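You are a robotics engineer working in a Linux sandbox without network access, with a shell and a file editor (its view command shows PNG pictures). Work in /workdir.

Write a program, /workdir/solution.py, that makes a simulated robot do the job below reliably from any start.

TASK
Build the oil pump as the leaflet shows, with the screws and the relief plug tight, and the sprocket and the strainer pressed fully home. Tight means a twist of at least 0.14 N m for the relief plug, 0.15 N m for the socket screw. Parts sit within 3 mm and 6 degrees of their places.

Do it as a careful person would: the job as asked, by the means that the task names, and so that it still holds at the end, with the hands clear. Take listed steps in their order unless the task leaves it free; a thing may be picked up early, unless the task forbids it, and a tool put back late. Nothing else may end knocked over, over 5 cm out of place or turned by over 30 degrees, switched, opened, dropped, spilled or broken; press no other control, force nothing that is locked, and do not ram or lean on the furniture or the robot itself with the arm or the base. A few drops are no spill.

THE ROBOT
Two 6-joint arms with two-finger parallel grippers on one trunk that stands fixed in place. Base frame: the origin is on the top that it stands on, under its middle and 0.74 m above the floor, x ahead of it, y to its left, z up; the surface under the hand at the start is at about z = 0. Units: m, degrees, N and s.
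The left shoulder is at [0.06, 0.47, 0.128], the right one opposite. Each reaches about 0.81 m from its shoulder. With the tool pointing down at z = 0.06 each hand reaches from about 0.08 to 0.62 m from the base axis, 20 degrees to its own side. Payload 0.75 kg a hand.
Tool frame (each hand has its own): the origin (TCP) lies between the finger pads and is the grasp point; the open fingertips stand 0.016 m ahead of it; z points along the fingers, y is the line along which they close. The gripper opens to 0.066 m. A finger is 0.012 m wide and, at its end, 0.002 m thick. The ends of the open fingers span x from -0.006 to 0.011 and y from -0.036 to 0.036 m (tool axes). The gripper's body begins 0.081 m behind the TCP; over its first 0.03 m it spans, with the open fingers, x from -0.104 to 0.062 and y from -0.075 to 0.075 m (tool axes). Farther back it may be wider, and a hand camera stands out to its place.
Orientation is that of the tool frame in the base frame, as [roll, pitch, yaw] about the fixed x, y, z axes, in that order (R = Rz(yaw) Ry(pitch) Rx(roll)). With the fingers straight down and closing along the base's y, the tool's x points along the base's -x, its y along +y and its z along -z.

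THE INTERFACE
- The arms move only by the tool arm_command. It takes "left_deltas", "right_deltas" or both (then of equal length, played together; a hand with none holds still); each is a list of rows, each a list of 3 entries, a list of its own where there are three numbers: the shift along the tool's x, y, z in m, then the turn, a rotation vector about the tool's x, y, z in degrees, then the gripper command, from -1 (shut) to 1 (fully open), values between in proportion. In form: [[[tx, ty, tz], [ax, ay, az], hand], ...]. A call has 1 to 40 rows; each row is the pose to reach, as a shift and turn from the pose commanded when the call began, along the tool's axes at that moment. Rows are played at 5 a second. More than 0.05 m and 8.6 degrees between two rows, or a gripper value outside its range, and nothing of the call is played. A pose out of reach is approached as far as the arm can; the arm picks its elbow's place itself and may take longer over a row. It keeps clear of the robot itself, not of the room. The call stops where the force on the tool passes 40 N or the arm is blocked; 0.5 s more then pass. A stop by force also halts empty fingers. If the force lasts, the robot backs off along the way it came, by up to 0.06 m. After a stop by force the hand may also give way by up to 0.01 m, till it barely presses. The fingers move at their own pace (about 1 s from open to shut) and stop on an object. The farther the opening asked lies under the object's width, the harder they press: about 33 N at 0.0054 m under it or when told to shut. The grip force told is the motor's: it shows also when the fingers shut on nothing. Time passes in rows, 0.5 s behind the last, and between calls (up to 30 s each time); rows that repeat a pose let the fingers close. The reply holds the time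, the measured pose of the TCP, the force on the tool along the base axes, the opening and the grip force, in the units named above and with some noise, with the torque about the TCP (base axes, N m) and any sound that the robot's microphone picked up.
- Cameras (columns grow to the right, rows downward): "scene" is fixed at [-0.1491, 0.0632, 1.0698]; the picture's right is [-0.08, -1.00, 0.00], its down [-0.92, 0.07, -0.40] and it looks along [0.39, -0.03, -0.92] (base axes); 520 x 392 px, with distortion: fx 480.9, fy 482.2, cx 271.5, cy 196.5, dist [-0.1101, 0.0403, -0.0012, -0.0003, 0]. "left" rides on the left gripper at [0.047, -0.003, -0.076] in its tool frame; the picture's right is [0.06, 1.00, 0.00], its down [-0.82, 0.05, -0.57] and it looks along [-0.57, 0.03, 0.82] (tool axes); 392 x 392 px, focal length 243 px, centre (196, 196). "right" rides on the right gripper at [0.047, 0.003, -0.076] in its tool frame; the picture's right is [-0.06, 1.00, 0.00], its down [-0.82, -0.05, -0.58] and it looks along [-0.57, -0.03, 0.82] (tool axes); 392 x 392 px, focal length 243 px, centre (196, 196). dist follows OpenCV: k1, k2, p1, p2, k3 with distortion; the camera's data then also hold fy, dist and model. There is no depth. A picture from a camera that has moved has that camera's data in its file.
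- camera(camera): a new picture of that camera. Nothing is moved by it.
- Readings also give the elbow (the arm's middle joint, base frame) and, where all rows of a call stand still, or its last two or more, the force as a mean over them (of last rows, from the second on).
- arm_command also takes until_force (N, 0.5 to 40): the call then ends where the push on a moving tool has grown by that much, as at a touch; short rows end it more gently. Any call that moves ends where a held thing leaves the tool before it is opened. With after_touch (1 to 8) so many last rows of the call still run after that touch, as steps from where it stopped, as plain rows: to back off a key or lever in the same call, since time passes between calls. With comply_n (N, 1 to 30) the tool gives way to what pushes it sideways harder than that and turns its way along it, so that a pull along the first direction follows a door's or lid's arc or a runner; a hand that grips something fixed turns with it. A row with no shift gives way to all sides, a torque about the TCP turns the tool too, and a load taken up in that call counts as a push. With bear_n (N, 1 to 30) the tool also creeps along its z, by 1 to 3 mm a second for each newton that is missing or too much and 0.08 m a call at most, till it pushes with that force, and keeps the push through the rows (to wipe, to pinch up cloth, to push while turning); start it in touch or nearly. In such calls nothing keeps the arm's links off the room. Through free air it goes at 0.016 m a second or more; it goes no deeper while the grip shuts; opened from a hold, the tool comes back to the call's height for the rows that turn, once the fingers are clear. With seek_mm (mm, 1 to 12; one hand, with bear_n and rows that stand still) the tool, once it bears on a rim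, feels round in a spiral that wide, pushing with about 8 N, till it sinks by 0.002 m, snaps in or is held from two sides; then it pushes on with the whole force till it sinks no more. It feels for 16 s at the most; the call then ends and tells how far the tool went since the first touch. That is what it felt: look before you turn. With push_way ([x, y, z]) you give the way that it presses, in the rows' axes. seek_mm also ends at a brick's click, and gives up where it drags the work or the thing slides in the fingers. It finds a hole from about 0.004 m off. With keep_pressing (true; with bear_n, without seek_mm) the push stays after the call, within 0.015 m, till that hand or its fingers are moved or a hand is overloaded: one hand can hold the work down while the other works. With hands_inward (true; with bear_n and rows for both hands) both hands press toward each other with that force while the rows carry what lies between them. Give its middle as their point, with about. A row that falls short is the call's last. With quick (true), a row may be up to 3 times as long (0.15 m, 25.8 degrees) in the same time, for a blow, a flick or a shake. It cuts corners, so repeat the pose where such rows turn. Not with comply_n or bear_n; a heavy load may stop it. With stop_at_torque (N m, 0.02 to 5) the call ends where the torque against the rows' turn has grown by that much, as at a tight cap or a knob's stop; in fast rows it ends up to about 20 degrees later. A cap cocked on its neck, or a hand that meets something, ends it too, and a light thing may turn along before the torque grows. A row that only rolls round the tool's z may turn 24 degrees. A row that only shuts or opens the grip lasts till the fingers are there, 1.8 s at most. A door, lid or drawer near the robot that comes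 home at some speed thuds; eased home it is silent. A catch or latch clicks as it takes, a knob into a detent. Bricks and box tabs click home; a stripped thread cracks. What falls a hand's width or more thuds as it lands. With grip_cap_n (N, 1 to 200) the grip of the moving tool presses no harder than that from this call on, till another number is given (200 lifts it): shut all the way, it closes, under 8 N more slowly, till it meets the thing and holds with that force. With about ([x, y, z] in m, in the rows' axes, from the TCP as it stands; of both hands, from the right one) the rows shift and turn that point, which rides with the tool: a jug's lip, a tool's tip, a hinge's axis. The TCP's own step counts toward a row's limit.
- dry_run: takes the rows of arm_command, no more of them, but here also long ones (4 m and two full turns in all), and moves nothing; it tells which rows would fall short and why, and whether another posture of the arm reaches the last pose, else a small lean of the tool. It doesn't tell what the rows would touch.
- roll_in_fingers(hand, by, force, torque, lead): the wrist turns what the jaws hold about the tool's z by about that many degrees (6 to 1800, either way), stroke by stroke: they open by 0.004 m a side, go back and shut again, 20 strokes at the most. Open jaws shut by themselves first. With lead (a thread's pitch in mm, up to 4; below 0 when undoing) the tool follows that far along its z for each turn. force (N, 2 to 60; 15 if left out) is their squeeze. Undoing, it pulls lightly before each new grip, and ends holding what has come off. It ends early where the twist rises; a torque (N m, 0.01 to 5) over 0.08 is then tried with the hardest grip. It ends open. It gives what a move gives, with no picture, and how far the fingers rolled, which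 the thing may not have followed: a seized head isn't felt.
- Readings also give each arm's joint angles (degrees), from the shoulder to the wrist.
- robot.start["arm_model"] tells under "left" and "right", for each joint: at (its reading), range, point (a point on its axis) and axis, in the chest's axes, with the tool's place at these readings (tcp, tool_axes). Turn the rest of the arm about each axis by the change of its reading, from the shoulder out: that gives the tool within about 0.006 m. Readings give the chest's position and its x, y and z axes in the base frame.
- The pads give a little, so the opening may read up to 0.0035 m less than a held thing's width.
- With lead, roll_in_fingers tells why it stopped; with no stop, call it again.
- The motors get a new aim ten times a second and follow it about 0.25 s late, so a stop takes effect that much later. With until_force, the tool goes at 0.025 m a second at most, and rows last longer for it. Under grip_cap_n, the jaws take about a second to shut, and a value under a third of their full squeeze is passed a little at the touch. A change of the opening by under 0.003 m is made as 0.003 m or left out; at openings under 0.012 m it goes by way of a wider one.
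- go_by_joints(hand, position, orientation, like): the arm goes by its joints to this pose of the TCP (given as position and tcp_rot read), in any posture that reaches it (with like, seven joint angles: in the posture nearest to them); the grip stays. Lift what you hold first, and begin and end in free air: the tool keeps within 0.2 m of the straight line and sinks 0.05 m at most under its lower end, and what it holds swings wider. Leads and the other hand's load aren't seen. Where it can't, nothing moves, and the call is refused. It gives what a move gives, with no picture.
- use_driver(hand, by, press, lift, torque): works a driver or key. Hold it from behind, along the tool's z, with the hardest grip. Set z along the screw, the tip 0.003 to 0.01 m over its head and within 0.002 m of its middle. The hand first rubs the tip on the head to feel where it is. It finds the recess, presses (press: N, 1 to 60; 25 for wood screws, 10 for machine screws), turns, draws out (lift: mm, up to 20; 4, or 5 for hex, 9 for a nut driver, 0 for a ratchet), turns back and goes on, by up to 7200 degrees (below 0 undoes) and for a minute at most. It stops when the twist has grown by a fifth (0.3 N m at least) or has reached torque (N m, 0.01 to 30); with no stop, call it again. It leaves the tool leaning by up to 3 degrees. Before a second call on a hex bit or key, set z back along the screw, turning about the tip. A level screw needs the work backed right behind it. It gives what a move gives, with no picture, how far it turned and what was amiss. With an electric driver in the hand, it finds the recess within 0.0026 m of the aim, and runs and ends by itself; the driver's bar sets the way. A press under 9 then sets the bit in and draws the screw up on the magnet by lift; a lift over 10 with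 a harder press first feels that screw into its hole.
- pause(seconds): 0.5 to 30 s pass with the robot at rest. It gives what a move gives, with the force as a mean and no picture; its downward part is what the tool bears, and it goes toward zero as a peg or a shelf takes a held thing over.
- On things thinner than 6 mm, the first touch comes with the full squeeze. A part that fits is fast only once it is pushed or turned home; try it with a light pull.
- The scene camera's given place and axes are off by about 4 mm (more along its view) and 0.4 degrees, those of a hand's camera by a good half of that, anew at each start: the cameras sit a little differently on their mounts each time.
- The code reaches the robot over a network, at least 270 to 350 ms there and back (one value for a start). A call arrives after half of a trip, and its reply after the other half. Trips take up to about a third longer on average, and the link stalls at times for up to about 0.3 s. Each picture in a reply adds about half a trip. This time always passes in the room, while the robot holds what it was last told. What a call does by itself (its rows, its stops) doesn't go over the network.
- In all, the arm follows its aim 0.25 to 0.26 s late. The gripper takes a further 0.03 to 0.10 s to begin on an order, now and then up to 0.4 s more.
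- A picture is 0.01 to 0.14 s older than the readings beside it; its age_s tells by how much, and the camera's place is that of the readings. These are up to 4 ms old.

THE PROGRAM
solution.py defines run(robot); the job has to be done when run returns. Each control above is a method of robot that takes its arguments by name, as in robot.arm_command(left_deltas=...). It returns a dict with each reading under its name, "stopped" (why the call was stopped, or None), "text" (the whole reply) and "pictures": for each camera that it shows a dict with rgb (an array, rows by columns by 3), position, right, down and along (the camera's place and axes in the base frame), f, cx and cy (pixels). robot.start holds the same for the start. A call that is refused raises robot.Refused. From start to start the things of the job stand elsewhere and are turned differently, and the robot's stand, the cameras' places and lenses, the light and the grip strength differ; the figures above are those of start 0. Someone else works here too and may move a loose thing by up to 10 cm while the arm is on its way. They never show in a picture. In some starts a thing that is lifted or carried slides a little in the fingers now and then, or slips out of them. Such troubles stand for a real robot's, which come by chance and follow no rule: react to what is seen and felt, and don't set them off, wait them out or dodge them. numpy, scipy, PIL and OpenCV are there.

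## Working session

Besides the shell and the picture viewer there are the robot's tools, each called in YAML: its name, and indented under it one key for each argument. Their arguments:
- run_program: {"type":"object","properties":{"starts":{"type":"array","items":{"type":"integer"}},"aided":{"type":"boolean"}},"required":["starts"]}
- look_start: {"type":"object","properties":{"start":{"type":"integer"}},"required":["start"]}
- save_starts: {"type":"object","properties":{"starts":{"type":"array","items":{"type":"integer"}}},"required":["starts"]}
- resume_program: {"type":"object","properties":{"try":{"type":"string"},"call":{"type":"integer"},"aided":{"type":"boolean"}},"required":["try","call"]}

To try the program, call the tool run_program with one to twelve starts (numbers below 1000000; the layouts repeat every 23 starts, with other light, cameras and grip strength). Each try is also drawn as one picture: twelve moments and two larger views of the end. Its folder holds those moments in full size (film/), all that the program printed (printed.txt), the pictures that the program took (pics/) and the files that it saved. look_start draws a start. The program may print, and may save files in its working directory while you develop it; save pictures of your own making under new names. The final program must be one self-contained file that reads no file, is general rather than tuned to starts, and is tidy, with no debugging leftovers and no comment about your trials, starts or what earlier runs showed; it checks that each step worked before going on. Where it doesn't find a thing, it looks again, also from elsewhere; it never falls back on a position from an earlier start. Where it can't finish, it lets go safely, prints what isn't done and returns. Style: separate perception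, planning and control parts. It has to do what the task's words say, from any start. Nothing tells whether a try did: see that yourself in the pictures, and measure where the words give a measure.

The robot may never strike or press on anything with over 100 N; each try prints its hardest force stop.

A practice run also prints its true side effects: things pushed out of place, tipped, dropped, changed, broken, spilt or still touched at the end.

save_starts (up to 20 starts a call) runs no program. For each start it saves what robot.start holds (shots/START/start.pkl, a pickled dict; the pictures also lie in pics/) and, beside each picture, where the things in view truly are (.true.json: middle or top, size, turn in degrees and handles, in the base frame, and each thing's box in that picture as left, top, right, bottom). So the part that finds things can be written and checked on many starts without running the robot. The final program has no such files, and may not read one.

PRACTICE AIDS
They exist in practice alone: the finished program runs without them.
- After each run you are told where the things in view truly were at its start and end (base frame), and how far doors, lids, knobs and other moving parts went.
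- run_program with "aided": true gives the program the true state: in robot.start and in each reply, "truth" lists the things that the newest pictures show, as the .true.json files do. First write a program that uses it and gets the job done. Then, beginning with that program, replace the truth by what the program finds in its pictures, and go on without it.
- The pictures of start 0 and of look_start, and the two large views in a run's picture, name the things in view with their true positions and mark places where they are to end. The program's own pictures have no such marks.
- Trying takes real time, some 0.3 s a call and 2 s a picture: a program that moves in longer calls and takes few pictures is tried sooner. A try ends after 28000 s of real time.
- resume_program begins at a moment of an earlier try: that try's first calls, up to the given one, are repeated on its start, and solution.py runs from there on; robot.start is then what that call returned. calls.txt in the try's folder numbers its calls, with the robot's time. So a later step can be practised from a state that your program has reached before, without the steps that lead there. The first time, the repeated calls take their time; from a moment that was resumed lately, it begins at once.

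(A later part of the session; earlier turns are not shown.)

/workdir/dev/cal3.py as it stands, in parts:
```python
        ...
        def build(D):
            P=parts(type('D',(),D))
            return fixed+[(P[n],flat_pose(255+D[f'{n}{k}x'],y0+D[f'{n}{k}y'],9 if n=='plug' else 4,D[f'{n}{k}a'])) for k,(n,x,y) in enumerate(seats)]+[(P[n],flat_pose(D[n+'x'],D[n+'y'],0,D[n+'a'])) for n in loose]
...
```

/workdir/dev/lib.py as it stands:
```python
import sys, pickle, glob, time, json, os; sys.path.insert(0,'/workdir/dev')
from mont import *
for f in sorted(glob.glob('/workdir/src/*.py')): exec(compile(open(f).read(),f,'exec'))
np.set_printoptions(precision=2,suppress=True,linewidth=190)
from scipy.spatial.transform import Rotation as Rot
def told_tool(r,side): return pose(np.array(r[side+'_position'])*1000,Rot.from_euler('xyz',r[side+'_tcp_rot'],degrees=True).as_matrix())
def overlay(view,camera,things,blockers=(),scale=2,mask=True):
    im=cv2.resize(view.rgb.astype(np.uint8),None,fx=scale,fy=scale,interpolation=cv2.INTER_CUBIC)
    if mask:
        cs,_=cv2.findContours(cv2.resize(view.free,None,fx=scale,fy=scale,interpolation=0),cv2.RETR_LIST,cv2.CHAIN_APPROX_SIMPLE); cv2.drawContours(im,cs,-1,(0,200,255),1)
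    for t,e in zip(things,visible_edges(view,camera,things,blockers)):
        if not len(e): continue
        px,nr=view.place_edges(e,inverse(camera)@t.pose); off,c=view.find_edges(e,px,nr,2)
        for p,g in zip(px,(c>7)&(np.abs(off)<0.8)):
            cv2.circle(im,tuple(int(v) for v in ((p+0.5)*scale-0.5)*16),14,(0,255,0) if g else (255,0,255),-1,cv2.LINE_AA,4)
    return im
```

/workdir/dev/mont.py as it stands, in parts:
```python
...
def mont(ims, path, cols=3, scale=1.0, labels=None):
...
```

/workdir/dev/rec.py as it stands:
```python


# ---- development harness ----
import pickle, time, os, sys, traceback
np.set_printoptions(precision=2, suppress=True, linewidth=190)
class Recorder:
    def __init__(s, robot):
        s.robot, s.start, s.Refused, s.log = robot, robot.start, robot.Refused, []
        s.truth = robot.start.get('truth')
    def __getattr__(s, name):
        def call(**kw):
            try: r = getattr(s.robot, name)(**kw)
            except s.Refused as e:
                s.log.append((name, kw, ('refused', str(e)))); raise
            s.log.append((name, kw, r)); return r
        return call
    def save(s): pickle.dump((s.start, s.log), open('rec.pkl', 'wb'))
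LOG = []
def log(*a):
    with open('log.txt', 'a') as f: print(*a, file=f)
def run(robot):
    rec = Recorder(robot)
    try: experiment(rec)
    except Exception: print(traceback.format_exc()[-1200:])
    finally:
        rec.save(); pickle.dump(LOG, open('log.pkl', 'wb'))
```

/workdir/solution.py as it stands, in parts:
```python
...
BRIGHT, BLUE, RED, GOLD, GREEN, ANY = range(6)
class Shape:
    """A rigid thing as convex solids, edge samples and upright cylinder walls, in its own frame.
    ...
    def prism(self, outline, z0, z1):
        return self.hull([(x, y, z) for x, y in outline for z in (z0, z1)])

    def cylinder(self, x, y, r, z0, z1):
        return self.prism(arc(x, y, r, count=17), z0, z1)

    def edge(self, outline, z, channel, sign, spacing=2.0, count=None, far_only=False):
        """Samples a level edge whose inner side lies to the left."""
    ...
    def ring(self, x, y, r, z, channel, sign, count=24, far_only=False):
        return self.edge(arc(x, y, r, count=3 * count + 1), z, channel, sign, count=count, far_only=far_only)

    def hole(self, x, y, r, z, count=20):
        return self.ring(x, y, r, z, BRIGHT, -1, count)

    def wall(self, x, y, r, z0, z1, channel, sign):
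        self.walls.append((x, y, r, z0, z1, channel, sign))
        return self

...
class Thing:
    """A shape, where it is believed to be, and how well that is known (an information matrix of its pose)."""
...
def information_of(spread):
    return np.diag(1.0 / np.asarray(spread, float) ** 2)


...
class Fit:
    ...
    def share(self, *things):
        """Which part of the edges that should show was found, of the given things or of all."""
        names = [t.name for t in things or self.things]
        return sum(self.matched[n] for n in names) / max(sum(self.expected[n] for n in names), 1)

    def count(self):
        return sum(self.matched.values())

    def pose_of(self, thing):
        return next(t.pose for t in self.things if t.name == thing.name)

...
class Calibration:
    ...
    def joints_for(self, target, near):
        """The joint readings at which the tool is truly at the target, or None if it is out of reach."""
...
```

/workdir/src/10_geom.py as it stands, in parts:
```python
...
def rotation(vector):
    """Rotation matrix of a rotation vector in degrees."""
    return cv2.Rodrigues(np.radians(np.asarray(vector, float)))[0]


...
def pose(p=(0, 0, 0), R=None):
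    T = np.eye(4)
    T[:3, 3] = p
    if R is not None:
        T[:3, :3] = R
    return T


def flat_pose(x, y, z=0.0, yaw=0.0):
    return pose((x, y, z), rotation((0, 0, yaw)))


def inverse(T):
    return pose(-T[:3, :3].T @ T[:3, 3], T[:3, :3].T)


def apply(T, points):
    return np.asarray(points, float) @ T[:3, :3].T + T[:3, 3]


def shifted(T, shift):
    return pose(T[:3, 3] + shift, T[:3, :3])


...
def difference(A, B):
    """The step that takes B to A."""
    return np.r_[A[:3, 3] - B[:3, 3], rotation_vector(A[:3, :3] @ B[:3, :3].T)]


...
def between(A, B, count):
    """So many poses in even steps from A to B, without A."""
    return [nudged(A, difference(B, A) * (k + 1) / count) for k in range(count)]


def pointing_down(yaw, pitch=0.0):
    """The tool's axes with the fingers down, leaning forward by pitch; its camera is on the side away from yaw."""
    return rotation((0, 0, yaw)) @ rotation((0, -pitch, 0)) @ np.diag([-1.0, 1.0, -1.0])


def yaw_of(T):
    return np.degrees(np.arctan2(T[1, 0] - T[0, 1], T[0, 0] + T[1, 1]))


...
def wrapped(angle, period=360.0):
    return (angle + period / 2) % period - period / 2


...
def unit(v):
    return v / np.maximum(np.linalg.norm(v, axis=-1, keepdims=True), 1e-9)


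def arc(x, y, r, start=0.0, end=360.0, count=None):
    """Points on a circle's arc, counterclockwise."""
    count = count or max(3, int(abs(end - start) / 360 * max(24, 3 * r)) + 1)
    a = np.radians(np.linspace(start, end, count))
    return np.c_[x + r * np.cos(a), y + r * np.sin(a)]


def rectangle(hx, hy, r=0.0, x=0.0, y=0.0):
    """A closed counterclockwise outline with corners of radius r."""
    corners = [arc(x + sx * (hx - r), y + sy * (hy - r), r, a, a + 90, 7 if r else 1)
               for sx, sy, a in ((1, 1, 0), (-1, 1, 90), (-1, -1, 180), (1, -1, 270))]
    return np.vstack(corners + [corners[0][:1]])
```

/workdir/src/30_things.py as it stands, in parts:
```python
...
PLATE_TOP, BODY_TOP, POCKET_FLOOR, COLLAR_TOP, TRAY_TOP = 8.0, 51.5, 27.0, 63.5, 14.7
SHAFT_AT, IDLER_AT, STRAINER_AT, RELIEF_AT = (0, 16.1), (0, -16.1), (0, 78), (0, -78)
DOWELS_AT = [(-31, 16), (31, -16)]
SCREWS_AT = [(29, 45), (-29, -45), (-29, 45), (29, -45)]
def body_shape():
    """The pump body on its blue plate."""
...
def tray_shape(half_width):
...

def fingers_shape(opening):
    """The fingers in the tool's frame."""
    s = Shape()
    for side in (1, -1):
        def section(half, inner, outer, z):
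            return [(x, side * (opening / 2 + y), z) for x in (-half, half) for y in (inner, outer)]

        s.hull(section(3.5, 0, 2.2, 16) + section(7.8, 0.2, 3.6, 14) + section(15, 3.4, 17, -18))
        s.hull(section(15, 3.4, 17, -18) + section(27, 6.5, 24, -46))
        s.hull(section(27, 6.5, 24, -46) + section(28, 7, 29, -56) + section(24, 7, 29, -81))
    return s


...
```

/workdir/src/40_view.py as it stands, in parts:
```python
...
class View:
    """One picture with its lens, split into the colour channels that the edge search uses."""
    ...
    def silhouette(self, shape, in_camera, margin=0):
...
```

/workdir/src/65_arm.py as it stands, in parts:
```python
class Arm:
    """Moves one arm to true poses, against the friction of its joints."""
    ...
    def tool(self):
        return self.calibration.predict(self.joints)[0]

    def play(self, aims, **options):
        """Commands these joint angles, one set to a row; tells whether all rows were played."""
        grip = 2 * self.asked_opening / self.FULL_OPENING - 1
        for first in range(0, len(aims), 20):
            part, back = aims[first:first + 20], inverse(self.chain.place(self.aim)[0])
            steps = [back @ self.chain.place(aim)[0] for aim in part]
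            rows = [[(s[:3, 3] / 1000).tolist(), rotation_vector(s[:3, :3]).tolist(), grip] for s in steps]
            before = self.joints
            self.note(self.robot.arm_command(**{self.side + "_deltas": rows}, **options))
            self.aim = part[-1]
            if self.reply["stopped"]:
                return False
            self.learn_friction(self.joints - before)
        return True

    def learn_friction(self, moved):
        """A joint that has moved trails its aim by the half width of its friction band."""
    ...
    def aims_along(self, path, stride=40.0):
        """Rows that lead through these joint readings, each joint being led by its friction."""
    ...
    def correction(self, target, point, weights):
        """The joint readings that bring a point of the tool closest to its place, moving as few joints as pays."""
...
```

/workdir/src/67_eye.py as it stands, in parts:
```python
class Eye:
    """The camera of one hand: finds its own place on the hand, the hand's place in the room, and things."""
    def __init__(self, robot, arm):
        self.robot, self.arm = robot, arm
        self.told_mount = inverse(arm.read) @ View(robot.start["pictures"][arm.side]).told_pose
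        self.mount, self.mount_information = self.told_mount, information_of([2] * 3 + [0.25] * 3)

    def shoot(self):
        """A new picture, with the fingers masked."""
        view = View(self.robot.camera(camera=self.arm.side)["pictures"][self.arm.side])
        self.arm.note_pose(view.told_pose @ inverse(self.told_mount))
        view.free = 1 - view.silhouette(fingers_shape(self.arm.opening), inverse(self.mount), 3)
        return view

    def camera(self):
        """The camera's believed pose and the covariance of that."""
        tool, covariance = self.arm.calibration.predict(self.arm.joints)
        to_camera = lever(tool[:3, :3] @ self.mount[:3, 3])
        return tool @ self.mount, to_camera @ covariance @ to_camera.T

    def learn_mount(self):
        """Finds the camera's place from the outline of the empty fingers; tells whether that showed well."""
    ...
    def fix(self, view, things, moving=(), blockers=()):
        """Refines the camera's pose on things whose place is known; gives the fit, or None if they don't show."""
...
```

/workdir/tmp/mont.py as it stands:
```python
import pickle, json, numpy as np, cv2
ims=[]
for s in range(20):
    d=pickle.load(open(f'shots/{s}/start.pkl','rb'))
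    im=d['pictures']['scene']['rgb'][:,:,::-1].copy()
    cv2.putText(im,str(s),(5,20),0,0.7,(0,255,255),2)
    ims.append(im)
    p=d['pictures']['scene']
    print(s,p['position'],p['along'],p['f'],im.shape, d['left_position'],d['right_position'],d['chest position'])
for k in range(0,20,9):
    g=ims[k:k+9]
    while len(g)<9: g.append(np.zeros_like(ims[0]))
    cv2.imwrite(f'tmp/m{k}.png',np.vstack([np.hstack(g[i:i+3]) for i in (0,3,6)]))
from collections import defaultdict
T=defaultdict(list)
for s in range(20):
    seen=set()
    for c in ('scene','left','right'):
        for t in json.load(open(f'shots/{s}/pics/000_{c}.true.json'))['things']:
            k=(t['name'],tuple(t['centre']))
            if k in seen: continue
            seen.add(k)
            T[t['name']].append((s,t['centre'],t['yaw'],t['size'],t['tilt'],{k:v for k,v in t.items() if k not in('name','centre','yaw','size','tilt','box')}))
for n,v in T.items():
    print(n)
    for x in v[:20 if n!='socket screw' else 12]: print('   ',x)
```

View /workdir/tmp/a.png

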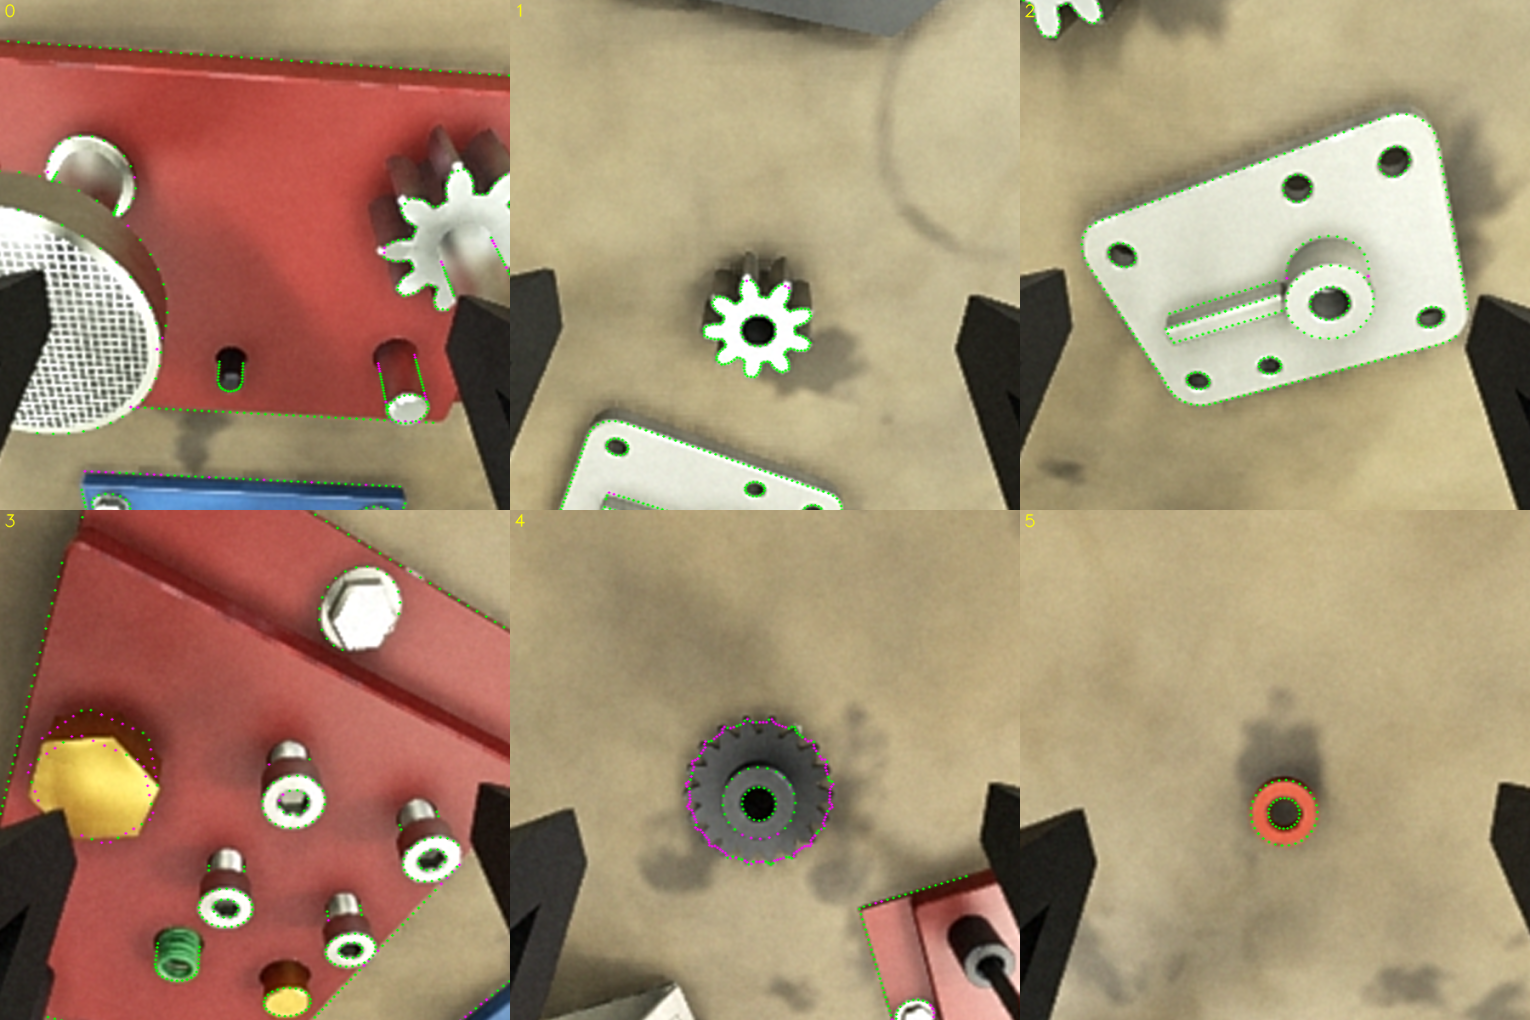

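```bash
cd /workdir; python - <<'EOF'
s=open('src/10_geom.py').read()
s=s.rstrip('\n')+'''


def toothed(count, flank):
    """The closed outline of a wheel with a tooth on its x axis; a flank is (radius, half width) from root to tip."""
    flank = np.asarray(flank, float)
    tooth = np.vstack([flank * (1, -1), flank[::-1]])
    return np.vstack([tooth @ rotation((0, 0, 360 * k / count))[:2, :2].T for k in range(count)] + [tooth[:1]])


'''
open('src/10_geom.py','w').write(s)
s=open('src/30_things.py').read()
s=s.replace("SHAFT_AT, IDLER_AT, STRAINER_AT, RELIEF_AT = (0, 16.1), (0, -16.1)","SHAFT_AT, IDLER_AT, STRAINER_AT, RELIEF_AT = (0, 16), (0, -16)")
i=s.index('def fingers_shape')
s=s[:i]+'''def rod_shape(length):
    return Shape().cylinder(0, 0, 6, 0, length).ring(0, 0, 5.95, length - 1.4, BRIGHT, 1)


def with_teeth(shape, z):
    outline = toothed(9, [(11.95, 2.8), (15.5, 2.7), (18.3, 1.4)])
    return shape.cylinder(0, 0, 17, z, z + 24).edge(outline, z + 23.8, BRIGHT, 1, count=135)


def pin_shape():
    return rod_shape(37).wall(0, 0, 5.9, 13, 35, ANY, 0)


def drive_gear_shape():
    return with_teeth(rod_shape(92).wall(0, 0, 5.9, 50, 88, ANY, 0), 13)


def idler_gear_shape():
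    return with_teeth(Shape(), 0).hole(0, 0, 5.95, 23.6)


def dowel_shape():
    return Shape().cylinder(0, 0, 4, 0, 24).ring(0, 0, 3.6, 22.9, ANY, 0, 16, far_only=True).wall(0, 0, 3.9, 13, 22, ANY, 0)


def piston_shape():
    return Shape().cylinder(0, 0, 7, 0, 22).ring(0, 0, 7.1, 21.3, BRIGHT, 1)


def spring_shape():
    return Shape().cylinder(0, 0, 6, 0, 21).ring(0, 0, 5.9, 20.5, GREEN, 1, far_only=True).wall(0, 0, 6.1, 12, 20, GREEN, 1)


def plug_shape():
    head = arc(0, 0, 13.8, count=7)
    return Shape().cylinder(0, 0, 7, 0, 9).prism(head, 9, 20).edge(head, 18.9, BRIGHT, 1, count=48)


def cover_shape():
    rib = np.array([(-3.1, 2), (-3.1, -41), (3.1, -41), (3.1, 2)])
    s = Shape().prism(rectangle(42, 58, 12), 0, 9.2).edge(rectangle(41.9, 57.6, 11.9), 9.2, BRIGHT, 1, count=150)
    for x, y in SCREWS_AT:
        s.hole(x, y, 4.5, 9.2, 16)
    for x, y in DOWELS_AT:
        s.hole(x, y, 4.3, 9.2, 16)
    s.cylinder(*SHAFT_AT, 13.6, 9.2, 26.7).ring(*SHAFT_AT, 13.6, 26.6, BRIGHT, 1, 30).hole(*SHAFT_AT, 6.2, 26.6)
    return s.prism(rib, 9.2, 18.3).edge(rib, 18.3, BRIGHT, 1, count=30).edge(rib, 9.2, BRIGHT, -1, count=30)


def screw_shape():
    s = Shape().cylinder(0, 0, 4, 0, 20).cylinder(0, 0, 6.5, 20, 28)
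    return s.ring(0, 0, 6.5, 27.5, BRIGHT, 1).hole(0, 0, 3.1, 27.5, 12)


def seal_shape():
    return Shape().cylinder(0, 0, 12, 0, 8).ring(0, 0, 12.3, 6.5, RED, 1, 30).ring(0, 0, 5.9, 6.5, RED, -1)


def sprocket_shape():
    s = Shape().cylinder(0, 0, 24, 0, 6).edge(toothed(20, [(23.2, 2.6), (27, 0.8)]), 5.7, BRIGHT, -1, count=160)
    return s.cylinder(0, 0, 12.8, 6, 18).ring(0, 0, 12.8, 17.6, BRIGHT, 1).hole(0, 0, 6.05, 17.6)


def strainer_shape():
    s = Shape().cylinder(0, 0, 8, 0, 68).wall(0, 0, 7.9, 22, 64, ANY, 0).ring(0, 0, 11, 15.6, BRIGHT, 1)
    return s.cylinder(0, 0, 25, 68, 80).ring(0, 0, 25.1, 80, BRIGHT, 1, 48).ring(0, 0, 25, 67.8, ANY, 0, 48)


'''+s[i:]
open('src/30_things.py','w').write(s)
s=open('src/67_eye.py').read().replace("information_of([2] * 3 + [0.25] * 3)","information_of([2.5] * 3 + [0.25] * 3)")
open('src/67_eye.py','w').write(s)
s=open('src/65_arm.py').read()
s=s.replace("def play(self, aims, **options):","def play(self, aims, free=True, **options):").replace("            self.learn_friction(self.joints - before)","            if free:\n                self.learn_friction(self.joints - before)")
open('src/65_arm.py','w').write(s)
EOF
cat > dev/scrap.py <<'EOF'
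class Scrap:
    def __init__(s, robot):
        s.robot=robot
        s.tr=tr={t['name']:t for t in robot.start['truth']}
        sh=np.array(tr['hex key']['centre'])*1000-[307,-178,70]; sh[2]=0
        s.body=Thing('body',body_shape(),flat_pose(255+sh[0],95+sh[1])); s.lt=Thing('lt',tray_shape(55),flat_pose(255+sh[0],320+sh[1])); s.rt=Thing('rt',tray_shape(56),flat_pose(255+sh[0],-140+sh[1]))
        s.things=[s.body,s.lt,s.rt]; s.P={}
        for n,f,t,x,y,z in (('pin',pin_shape,s.lt,45,-25,4),('drive',drive_gear_shape,s.lt,45,30,4),('strainer',strainer_shape,s.lt,-45,30,4),('dowel0',dowel_shape,s.lt,-48,-30,4),('dowel1',dowel_shape,s.lt,-8,-30,4),
             ('piston',piston_shape,s.rt,20,36,4),('spring',spring_shape,s.rt,20,0,4),('plug',plug_shape,s.rt,-30,-38,9),('screw0',screw_shape,s.rt,-48,36,4),('screw1',screw_shape,s.rt,-14,36,4),('screw2',screw_shape,s.rt,-48,0,4),('screw3',screw_shape,s.rt,-14,0,4)):
            s.P[n]=Thing(n,f(),t.pose@flat_pose(x,y,z,-90)); s.things.append(s.P[n])
        s.L,s.R=Arm(robot,'left'),Arm(robot,'right'); s.eyes={a.side:Eye(robot,a) for a in (s.L,s.R)}; s.held={}
    def go(s,a,*Ts,**kw):
        qs=[];q=a.joints
        for T in Ts:
            q=a.calibration.joints_for(T,q); qs.append(q)
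            if q is None: raise RuntimeError(f'unreachable {T[:3,3]}')
        return a.play(a.aims_along(qs,kw.pop('stride',40)),**kw)
    def line(s,a,T,**kw):
        return s.go(a,*between(a.tool(),T,max(1,int(np.linalg.norm(T[:3,3]-a.tool()[:3,3])/15))),**kw)
    def grip(s,a,w,**kw):
        a.asked_opening=w; a.play([a.aim]*6,free=False,**kw); log('grip',w,a.opening,a.squeeze,a.reply['stopped'])
    def look(s,a,tag,moving=()):
        e=s.eyes[a.side]; v=e.shoot(); c0=e.camera()[0]; bl=[]
        if a.side in s.held: p,H=s.held[a.side]; bl=[Thing('h',p.shape,a.tool()@H)]
        f=e.fix(v,s.things+[m for m in moving if m not in s.things],moving,bl)
        log(len(s.robot.log),'look',tag,None if f is None else (round(f.share(),2),f.count(),difference(f.camera@inverse(e.mount),c0@inverse(e.mount))))
        if f:
            for m in moving: log('  moved',m.name,difference(f.pose_of(m),m.pose),round(f.share(m),2)); m.pose=f.pose_of(m)
        LOG.append((tag,a.side,s.robot.log[-1][2],e.camera()[0],e.mount,a.opening,[(t.name,t.pose) for t in s.things],[(t.name,t.pose) for t in ([Thing(p.name,None,bl[0].pose)] if bl else [])]))
        return v
    def over(s,a,p,yaw,pitch,dist):
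        Rt=pointing_down(yaw,pitch); C=pose((0,0,0),Rt)@s.eyes[a.side].mount
        d=unit(C[:3,:3]@[0,-0.15,1]); return pose(np.array(p)-d*dist-C[:3,3],Rt)
    def prepare(s,arms):
        s.go(s.R,pose((200,-350,270),pointing_down(0))); s.go(s.L,pose((200,300,270),pointing_down(0)))
        for a in arms:
            k=1 if a is s.L else -1
            s.go(a,pose((150,300*k,200),pointing_down(0,-20)))
            for w in (66,25): s.grip(a,w); s.eyes[a.side].learn_mount()
            s.grip(a,66); s.go(a,pose((200,300*k,230),pointing_down(0)))
            for yaw,pitch,d in ((-60*k,0,270),(-90*k,10,200)):
                s.go(a,s.over(a,s.body.pose[:3,3]+(0,0,40),yaw,pitch,d)); s.look(a,'body')
            s.go(a,pose((200,300*k,210),pointing_down(0)))
    def settle(s,a,T,point=(0,0,16),tol=0.5,n=6):
        point=np.array(point,float)
        for k in range(n):
            e=apply(a.tool(),point)-apply(T,point)
            if np.hypot(*e[:2])<tol and abs(e[2])<1: break
            a.play(a.aims_along([a.correction(T,point,1/np.array([.3,.3,.8,.7,.7,1.0]))]))
        log('settle',k,apply(a.tool(),point)-apply(T,point),difference(a.tool(),T)[3:])
    def high(s,a,T,z=190):
        t=a.tool(); s.go(a,shifted(t,(0,0,max(z-t[2,3],0))),shifted(T,(0,0,max(z-T[2,3],0))),T)
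    def pick(s,a,part,point,Rt,width,clear,room=12,**kw):
        T=pose(apply(part.pose,point)-Rt[:,2]*16,Rt)
        s.high(a,shifted(T,(0,0,clear+35))); s.look(a,'pick far',[part] if part.information is not None else [])
        s.grip(a,min(66,width+room)); T=pose(apply(part.pose,point)-Rt[:,2]*16,Rt)
        s.line(a,shifted(T,(0,0,clear+4))); s.settle(a,shifted(T,(0,0,clear+4)),tol=1); s.look(a,'pick near',[part] if part.information is not None else [])
        T=pose(apply(part.pose,point)-Rt[:,2]*16,Rt)
        s.line(a,shifted(T,(0,0,2))); s.settle(a,T); s.grip(a,0,**kw)
        if part in s.things: s.things.remove(part)
        s.held[a.side]=(part,inverse(a.tool())@part.pose); s.look(a,'gripped'); s.held[a.side]=(part,inverse(a.tool())@part.pose); log('in hand',s.held[a.side][1][:3,3])
        for h in (5,10,18): s.go(a,shifted(T,(0,0,h)),free=False); log('lift',difference(a.tool(),T)[:3],a.force,a.opening)
        s.line(a,shifted(T,(0,0,50))); s.look(a,'lifted')
    def bring(s,a,goal,yaw,rise,z=190):
        """goal: part pose at the mouth"""
        part,H=s.held[a.side]
        if yaw is not None: goal=goal@flat_pose(0,0,0,yaw)
        T=goal@inverse(H)
        s.high(a,shifted(T,(0,0,rise+12)),z); s.look(a,'place far')
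        s.go(a,shifted(T,(0,0,rise+3))); s.settle(a,shifted(T,(0,0,rise)),H[:3,3],1); s.look(a,'place near'); s.settle(a,shifted(T,(0,0,rise)),H[:3,3])
        return T
    def descend(s,a,T,hs):
        for h in hs:
            ok=s.go(a,shifted(T,(0,0,h)),free=False); log(len(s.robot.log),'down',h,difference(a.tool(),T),a.force,a.opening,'' if ok else a.reply['text'][:300], sound(a.reply))
            if not ok: break
    def let_go(s,a,w,rest):
        part,H=s.held.pop(a.side); s.grip(a,w); log(sound(a.reply)); part.pose=rest; s.things.append(part)
        s.line(a,shifted(a.tool(),(0,0,35))); s.grip(a,66); s.look(a,'released'); s.truth(part.name)
    def truth(s,name=''):
        for t in s.robot.log[-1][2].get('truth',[]):
            c=np.array(t['centre'])*1000-s.body.pose[:3,3]
            if abs(c[1])<100 and abs(c[0])<80: log('   truth',t['name'],c,t['yaw'],t['tilt'],t['foot_top_z'])
    def save(s,name):
        import copyreg
        r=s.robot
        for o in (s,s.L,s.R,*s.eyes.values()): o.robot=None
        def plain(o,depth=0): return o
        sys.modules.setdefault(__name__,type(sys)(__name__)).__dict__.update({k:v for k,v in globals().items() if isinstance(v,type)})
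        pickle.dump(s,open(name+'.pkl','wb')); log('saved',name,'after call',len(r.log))
        for o in (s,s.L,s.R,*s.eyes.values()): o.robot=r
def restore(robot,path):
    sys.modules.setdefault(__name__,type(sys)(__name__)).__dict__.update({k:v for k,v in globals().items() if isinstance(v,type)})
    s=pickle.load(open(path,'rb'))
    for o in (s,s.L,s.R,*s.eyes.values()): o.robot=robot
    return s
def sound(r): return ' '.join(l for l in r['text'].split('\n') if not l.startswith(('left_','right_','clock','chest')))[:400]
EOF
cat > dev/exp8.py <<'EOF'
def experiment(robot):
    s=Scrap(robot); L=s.L; s.prepare([L]); B=s.body.pose
    pin=s.P['pin']
    s.pick(L,pin,(0,0,27),pointing_down(0),12,10)
    T=s.bring(L,B@flat_pose(*IDLER_AT,POCKET_FLOOR,-90),-60,2)
    s.save('a')
    s.descend(L,T,[0,-2,-4,-6,-8,-10,-13,-16,-19]); s.look(L,'in'); s.truth()
    s.let_go(L,17,B@flat_pose(*IDLER_AT,POCKET_FLOOR-13))
    s.save('b')
    s.pick(L,s.P['drive'],(0,0,72),pointing_down(-30),12,20)
    T=s.bring(L,B@flat_pose(*SHAFT_AT,BODY_TOP-13,-90),-30,2,z=210)
    s.descend(L,T,[0,-2,-5,-8,-11,-13,-15,-18,-21,-24,-27,-30]); s.look(L,'in'); s.truth()
    s.let_go(L,24,B@flat_pose(*SHAFT_AT,POCKET_FLOOR-13,-120))
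    s.save('c')
EOF
cat > dev/build.sh <<'EOF'
#!/bin/bash
# build.sh -> final program ; build.sh a b -> src + dev/rec.py + dev/a.py + dev/b.py
cd /workdir
cat src/*.py > solution.py
if [ -n "$1" ]; then cat dev/rec.py >> solution.py; for f in "$@"; do cat dev/$f.py >> solution.py; done; fi
python -m py_compile solution.py && wc -l solution.py
EOF
dev/build.sh scrap exp8
```

```text
985 solution.py
```

run_program:
  starts: [10]
  aided: true

```text
start 10: the program ran to its end; ended at 132 s after 105 calls; force stops 0; side effects: none; picture: runs/011_start10/film.png
truly, at the start (base frame, m): idler pin middle [0.3, 0.295, 0.023], turned -90.0 degrees; drive gear middle [0.3, 0.349, 0.05], turned -90.0 degrees; idler gear middle [0.25, 0.49, 0.012], turned -119.0 degrees; relief piston middle [0.275, -0.104, 0.015], turned -90.0 degrees; relief spring middle [0.275, -0.14, 0.015], turned -90.0 degrees; pump cover middle [0.359, 0.479, 0.014], turned -105.0 degrees; shaft seal middle [0.049, -0.214, 0.005], turned -100.0 degrees; relief plug middle [0.225, -0.178, 0.019], turned -90.0 degrees; chain sprocket middle [0.368, -0.254, 0.009], turned -99.0 degrees; oil strainer middle [0.21, 0.35, 0.044], turned -90.0 degrees; socket screw middle [0.207, -0.14, 0.018], turned -90.0 degrees; socket screw middle [0.207, -0.104, 0.018], turned -90.0 degrees; socket screw middle [0.241, -0.14, 0.018], turned -90.0 degrees; socket screw middle [0.241, -0.104, 0.018], turned -90.0 degrees; hex key middle [0.307, -0.178, 0.07], turned -90.0 degrees; leaflet middle [0.526, 0.022, 0.133], turned -91.0 degrees
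truly, at the end (base frame, m): idler pin middle [0.255, 0.079, 0.033], turned -150.0 degrees; drive gear middle [0.255, 0.111, 0.06], turned -118.0 degrees; idler gear middle [0.25, 0.49, 0.012], turned -119.0 degrees; relief piston middle [0.275, -0.104, 0.015], turned -90.0 degrees; relief spring middle [0.275, -0.14, 0.015], turned -90.0 degrees; pump cover middle [0.359, 0.479, 0.014], turned -105.0 degrees; shaft seal middle [0.049, -0.214, 0.005], turned -100.0 degrees; relief plug middle [0.225, -0.178, 0.019], turned -90.0 degrees; chain sprocket middle [0.368, -0.254, 0.009], turned -99.0 degrees; oil strainer middle [0.21, 0.35, 0.044], turned -90.0 degrees; socket screw middle [0.207, -0.14, 0.018], turned -90.0 degrees; socket screw middle [0.207, -0.104, 0.018], turned -90.0 degrees; socket screw middle [0.241, -0.14, 0.018], turned -90.0 degrees; socket screw middle [0.241, -0.104, 0.018], turned -90.0 degrees; hex key middle [0.307, -0.178, 0.07], turned -90.0 degrees; leaflet middle [0.526, 0.022, 0.133], turned -91.0 degrees
```

```bash
cd /workdir; tail -n +8 runs/011_start10/log.txt | sed 's/array//; s/  */ /g' | cut -c1-170
```

```text
settle 1 [-0.26 0.24 -0.39] [0.21 0.09 0.3 ]
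20 look pick near (0.84, 217, ([ 0.17, -0.14, -0.48, -0. , -0.04, 0.02]))
settle 4 [-0.42 0.01 -0.26] [0.78 0.19 0.26]
grip 0 10.5 33.6 None
27 look gripped (0.85, 127, ([ 0.09, 0.1 , -0. , 0.03, -0.04, -0.02]))
in hand [-1.1 0.59 42.97]
lift [-0.12 -0.56 4.57] [ 0.5 0. -5.5] 10.5
lift [-0.13 -0.11 9.49] [-0.1 -0.2 -5.3] 10.5
lift [-0.94 -0.07 18.11] [ 0.5 -0.4 -5.9] 10.5
32 look lifted (0.88, 281, ([-0.16, 0.05, 0.15, 0.04, 0.05, -0.01]))
34 look place far (0.85, 253, ([-0.44, -0.03, -0.66, -0.03, 0.28, -0.07]))
settle 5 [ 0.16 -0.09 1.29] [-0.12 0.08 -0.09]
42 look place near (0.87, 223, ([-0.31, -0.19, -0.34, -0.02, 0. , -0. ]))
settle 1 [ 0.14 0.23 -0.17] [0.09 0.09 0.11]
saved a after call 43
44 down 0 [ 0.59 0.13 -0.34 -0.2 -0.19 -0.01] [-0.2 -0.7 2.7] 10.5 left joints allow a turn about the tool's z of: [180.0, -170.0]
45 down -2 [ 0.1 -0.17 -1.98 0.05 0.18 -0. ] [-2.7 8.3 -0.9] 10.5 left joints allow a turn about the tool's z of: [180.0, -170.0]
46 down -4 [ 0.18 -0.2 -3.57 -0.08 -0. 0.09] [ 0.7 -0.3 2. ] 10.5 left joints allow a turn about the tool's z of: [180.0, -170.0]
47 down -6 [ 0.17 -0.11 -4.46 -0.16 -0.05 -0.01] [ 0.6 -1.1 2.8] 10.5 left joints allow a turn about the tool's z of: [180.0, -170.0]
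48 down -8 [ 0.26 -0.04 -6.67 -0.11 -0.13 -0.02] [-0.2 -1.1 3.8] 10.5 left joints allow a turn about the tool's z of: [180.0, -170.0]
49 down -10 [ 0.26 -0.15 -9.8 -0.13 0.09 0.08] [ 0.1 -0.6 3.4] 10.5 left joints allow a turn about the tool's z of: [180.0, -170.0]
50 down -13 [ 0.36 -0.17 -12.43 0.13 0.24 0.07] [-0.2 -0.4 1.9] 10.5 left joints allow a turn about the tool's z of: [180.0, -170.0]
51 down -16 [ 0.56 -0.28 -12.62 0.05 0.19 0.07] [ 0.8 0.8 11.3] 10.5 left joints allow a turn about the tool's z of: [180.0, -170.0]
52 down -19 [ 0.65 -0.38 -12.61 0.01 0.06 0.07] [-1.4 3.6 16.5] 10.5 left joints allow a turn about the tool's z of: [180.0, -170.0]
53 look in (0.9, 197, ([-0.08, 0.04, -0.02, -0.03, 0.01, -0.04]))
 truth idler pin [ 0. -17. 33.] -150.0 1 [0.014, 0.052]
grip 17 17.4 0.1 None
left joints allow a turn about the tool's z of: [180.0, -170.0]
grip 66 65.9 0.0 None
57 look released (0.84, 517, ([ 0.23, 0.26, -0.1 , 0.05, -0. , 0.01]))
 truth idler pin [ 0. -16. 33.] -150.0 0 [0.014, 0.051]
saved b after call 57
59 look pick far (0.85, 389, ([-0.28, 0.82, -0.25, -0.21, 0.08, -0.06]))
grip 24 24.400000000000002 0.0 None
settle 2 [0.63 0.11 0.23] [-0.25 -0.34 0.05]
64 look pick near (0.83, 312, ([ 0.07, 0.22, 0.12, -0.09, 0.03, -0. ]))
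settle 5 [-0.21 0.06 0.11] [0.14 0.01 0.06]
grip 0 11.1 32.9 None
72 look gripped (0.85, 112, ([-0.08, 0. , 0.15, -0.03, -0.01, 0. ]))
in hand [ 0.16 -0.14 88.08]
lift [0.01 0.46 2.63] [ 1.5 -1.1 -7.1] 11.1
lift [-0. 0.21 7.74] [ 1.5 -0.5 -7.1] 11.1
lift [ 0.17 0.4 16.36] [ 0.7 0.1 -7.5] 11.1
77 look lifted (0.87, 183, ([ 0.01, -0.04, -0.14, 0.09, 0.01, -0.01]))
79 look place far (0.93, 367, ([ 0.31, -0.35, 0.16, 0.08, 0.08, -0.05]))
settle 4 [-0.22 0.67 -0.09] [ 0.48 0.15 -0.02]
85 look place near (0.89, 352, ([-0.09, 0.05, 0.08, 0.05, 0. , 0.04]))
settle 3 [-0.2 0.13 0.59] [ 0.43 0.09 -0.29]
89 down 0 [ 0.92 -2.07 0.45 -0.19 -0.24 0.5 ] [ 4.3 -6.4 -0.4] 11.1 left joints allow a turn about the tool's z of: [170.0, -170.0]
90 down -2 [ 1.22 -1.87 0.35 -0.19 -0.24 0.4 ] [ 1.6 -5.4 -1.6] 11.1 left joints allow a turn about the tool's z of: [170.0, -170.0]
91 down -5 [ 0.31 -2.38 -1.65 -0.51 -0.08 0.39] [ 0. -2.1 8.8] 11.1 left joints allow a turn about the tool's z of: [170.0, -170.0]
92 down -8 [ 0.5 -3.28 -1.3 -0.85 -0.28 0.19] [-0.4 -1.1 8.7] 11.1 left joints allow a turn about the tool's z of: [170.0, -170.0]
93 down -11 [ 0.89 -3.88 -1.58 -1.02 -0.38 0.19] [-0.7 -1.5 14.6] 11.299999999999999 left joints allow a turn about the tool's z of: [170.0, -170.0]
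94 down -13 [ 1.08 -4.29 -1.64 -1.37 -0.58 0.08] [-0.6 -2.2 15.8] 11.299999999999999 left joints allow a turn about the tool's z of: [170.0, -170.0]
95 down -15 [ 2.87 -4.69 -2.81 -1.71 -0.79 0.17] [ 1.4 -2.3 15.8] 11.299999999999999 left joints allow a turn about the tool's z of: [170.0, -170.0]
96 down -18 [ 1.75 -1.71 -14.66 -0.49 -0.3 0.15] [ 1.7 -1. 1.1] 11.299999999999999 left joints allow a turn about the tool's z of: [170.0, -170.0]
97 down -21 [ 1.43 -1.86 -18.26 -0.45 -0.37 0.23] [ 1.3 -1. 1.5] 11.1 left joints allow a turn about the tool's z of: [170.0, -170.0]
98 down -24 [ 1.31 -1.89 -21.28 -0.36 -0.32 0.13] [ 0. -0.7 1.4] 11.1 left joints allow a turn about the tool's z of: [170.0, -170.0]
99 down -27 [ 1.1 -1.62 -23.58 -0.45 -0.37 0.12] [ 1.1 -2.3 7. ] 11.1 left joints allow a turn about the tool's z of: [170.0, -170.0]
100 down -30 [ 1.2 -1.72 -23.57 -0.45 -0.37 0.12] [-0.1 0.3 14.1] 11.1 left joints allow a turn about the tool's z of: [170.0, -170.0]
101 look in (0.88, 318, ([-0.16, -0.13, 0.08, 0. , -0.01, -0.03]))
 truth idler pin [ 0. -16. 33.] -150.0 0 [0.014, 0.051]
 truth drive gear [ 1. 14. 61.] -118.0 2 [0.014, 0.108]
grip 24 24.1 0.0 None
left joints allow a turn about the tool's z of: [170.0, -170.0]
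grip 66 65.69999999999999 0.0 None
105 look released (0.9, 734, ([-0.1 , 0.07, 0.06, 0.01, -0.03, 0.03]))
 truth idler pin [ 0. -16. 33.] -150.0 0 [0.014, 0.051]
 truth drive gear [ 0. 16. 60.] -118.0 0 [0.014, 0.106]
saved c after call 105
```

```bash
cd /workdir; cat > dev/see.py <<'EOF'
exec(open('dev/lib.py').read())
def shape_of(n):
    return dict(body=body_shape,lt=lambda:tray_shape(55),rt=lambda:tray_shape(56),drive=drive_gear_shape,idler=idler_gear_shape).get(n,globals().get(n.rstrip('0123')+'_shape'))()
L=pickle.load(open(glob.glob(f'runs/{sys.argv[1]}*/log.pkl')[0],'rb'))
if len(sys.argv)==2: print([(i,x[0]) for i,x in enumerate(L)]); sys.exit()
ims=[];lab=[]
for a in sys.argv[2:]:
    i=int(a.rstrip('r')); tag,side,r,cam,M,op,th,held=L[i]; v=View(r['pictures'][side]); v.free=1-v.silhouette(fingers_shape(op),inverse(M),1)
    im=overlay(v,cam,[] or [Thing(n,shape_of(n),T) for n,T in th+held],scale=2) if a[-1]!='r' else cv2.resize(v.rgb.astype(np.uint8),None,fx=2,fy=2,interpolation=cv2.INTER_CUBIC)
    ims.append(im[20:500,150:650]); lab.append(f'{i} {tag}')
mont(ims,'tmp/a.png',3,1,lab)
EOF
python dev/see.py 011;python dev/see.py 011 3 5 7 13 15 17
```

```text
[(0, 'body'), (1, 'body'), (2, 'pick far'), (3, 'pick near'), (4, 'gripped'), (5, 'lifted'), (6, 'place far'), (7, 'place near'), (8, 'in'), (9, 'released'), (10, 'pick far'), (11, 'pick near'), (12, 'gripped'), (13, 'lifted'), (14, 'place far'), (15, 'place near'), (16, 'in'), (17, 'released')]
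```

View /workdir/tmp/a.png

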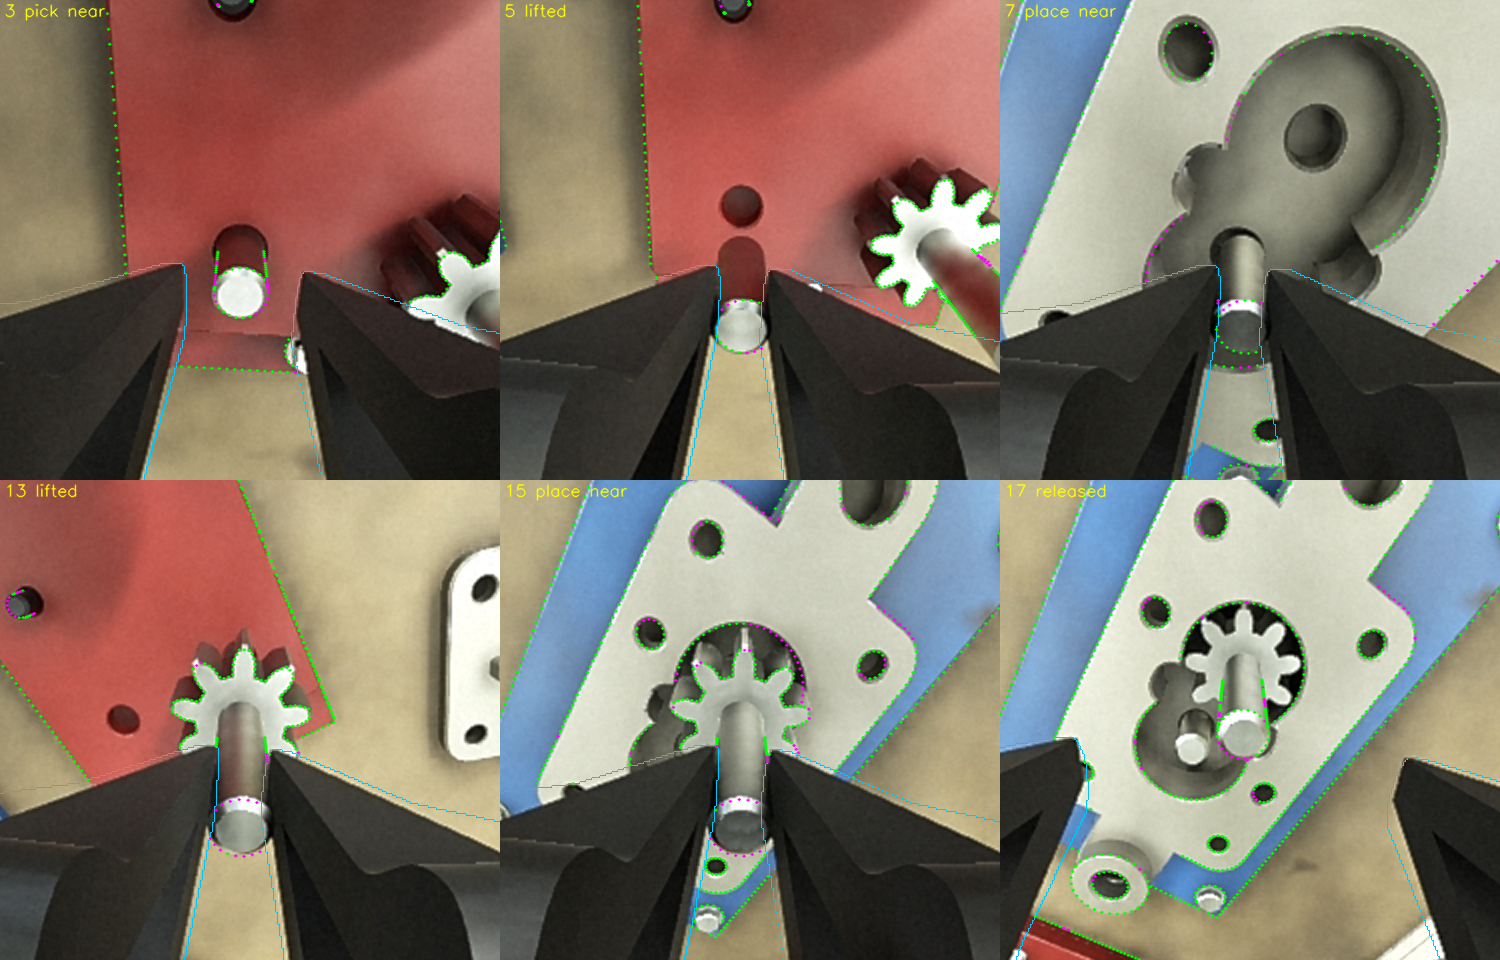

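```bash
cd /workdir
sed -i "s/if not l.startswith(('left_','right_','clock','chest'))/if not l.startswith(('left_','right_','clock','chest','left joints allow','right joints allow'))/" dev/scrap.py
cat > dev/exp9.py <<'EOF'
def experiment(robot):
    s=restore(robot,'/workdir/runs/011_start10/c.pkl'); L=s.L; R=s.R; B=s.body.pose
    d=s.P['drive']; d.information=information_of([.3,.3,.3,.3,.3,10]); s.look(L,'phase',[d]); d.information=None
    g=Thing('idler',idler_gear_shape(),flat_pose(250,490,0,-119),[2,2,.05,.05,.05,5])
    s.pick(L,g,(3.2,0,17),pointing_down(1),38,8)
    phase=20-yaw_of(d.pose); H=s.held['left'][1]
    goal=min((B@flat_pose(*IDLER_AT,BODY_TOP,phase+40*k) for k in range(9)),key=lambda G:abs(wrapped(yaw_of(G@inverse(H)@pose(R=pointing_down(0)))+75)))
    T=s.bring(L,goal,None,2)
    s.descend(L,T,[0,-2,-4,-6,-9,-12,-15,-18]); s.look(L,'in'); s.truth()
    s.let_go(L,46,shifted(goal,(0,0,-24.5)))
    for k in (0,1):
        s.pick(L,s.P[f'dowel{k}'],(0,0,17),pointing_down(0),8,8)
        T=s.bring(L,B@flat_pose(*DOWELS_AT[k],BODY_TOP,-90),0,2)
        s.descend(L,T,[0,-2,-4,-6,-8,-10,-13,-16,-19]); s.look(L,'in'); s.truth()
        s.let_go(L,15,B@flat_pose(*DOWELS_AT[k],BODY_TOP-14))
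    s.high(L,pose((200,300,230),pointing_down(0)))
    s.save('d')
    s.prepare([R])
    for n,w,h in (('piston',14,15),('spring',12,14)):
        s.pick(R,s.P[n],(0,0,h),pointing_down(0,20),w,8,grip_cap_n=8 if n=='spring' else 200)
        T=s.bring(R,B@flat_pose(*RELIEF_AT,COLLAR_TOP,-90),60,2)
        s.descend(R,T,[0,-2,-4,-6,-8,-10,-12,-14]); s.look(R,'in'); s.truth()
        s.let_go(R,w+8,B@flat_pose(*RELIEF_AT,COLLAR_TOP-30))
    s.save('e')
EOF
dev/build.sh scrap exp9
```

```text
995 solution.py
```

resume_program:
  try: "runs/011_start10"
  call: 105
  aided: true

```text
start 10: the program ran to its end; ended at 413 s after 228 calls; force stops 0; side effects: none; picture: runs/012_start10/film.png
truly, at the start (base frame, m): idler pin middle [0.3, 0.295, 0.023], turned -90.0 degrees; drive gear middle [0.3, 0.349, 0.05], turned -90.0 degrees; idler gear middle [0.25, 0.49, 0.012], turned -119.0 degrees; relief piston middle [0.275, -0.104, 0.015], turned -90.0 degrees; relief spring middle [0.275, -0.14, 0.015], turned -90.0 degrees; pump cover middle [0.359, 0.479, 0.014], turned -105.0 degrees; shaft seal middle [0.049, -0.214, 0.005], turned -100.0 degrees; relief plug middle [0.225, -0.178, 0.019], turned -90.0 degrees; chain sprocket middle [0.368, -0.254, 0.009], turned -99.0 degrees; oil strainer middle [0.21, 0.35, 0.044], turned -90.0 degrees; socket screw middle [0.207, -0.14, 0.018], turned -90.0 degrees; socket screw middle [0.207, -0.104, 0.018], turned -90.0 degrees; socket screw middle [0.241, -0.14, 0.018], turned -90.0 degrees; socket screw middle [0.241, -0.104, 0.018], turned -90.0 degrees; hex key middle [0.307, -0.178, 0.07], turned -90.0 degrees; leaflet middle [0.526, 0.022, 0.133], turned -91.0 degrees
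truly, at the end (base frame, m): idler pin middle [0.255, 0.079, 0.033], turned -150.0 degrees; drive gear middle [0.255, 0.111, 0.06], turned -118.0 degrees; idler gear middle [0.256, 0.07, 0.064], turned 175.0 degrees; relief spring middle [0.254, 0.017, 0.071], turned -42.0 degrees; pump cover middle [0.359, 0.479, 0.014], turned -105.0 degrees; shaft seal middle [0.049, -0.214, 0.005], turned -100.0 degrees; dowel middle [0.288, 0.079, 0.06], turned -101.0 degrees; dowel middle [0.176, 0.108, 0.008], turned 111.0 degrees; relief plug middle [0.225, -0.178, 0.019], turned -90.0 degrees; chain sprocket middle [0.368, -0.254, 0.009], turned -99.0 degrees; oil strainer middle [0.21, 0.35, 0.044], turned -90.0 degrees; socket screw middle [0.207, -0.14, 0.018], turned -90.0 degrees; socket screw middle [0.207, -0.104, 0.018], turned -90.0 degrees; socket screw middle [0.241, -0.14, 0.018], turned -90.0 degrees; socket screw middle [0.241, -0.104, 0.018], turned -90.0 degrees; hex key middle [0.307, -0.178, 0.07], turned -90.0 degrees
```

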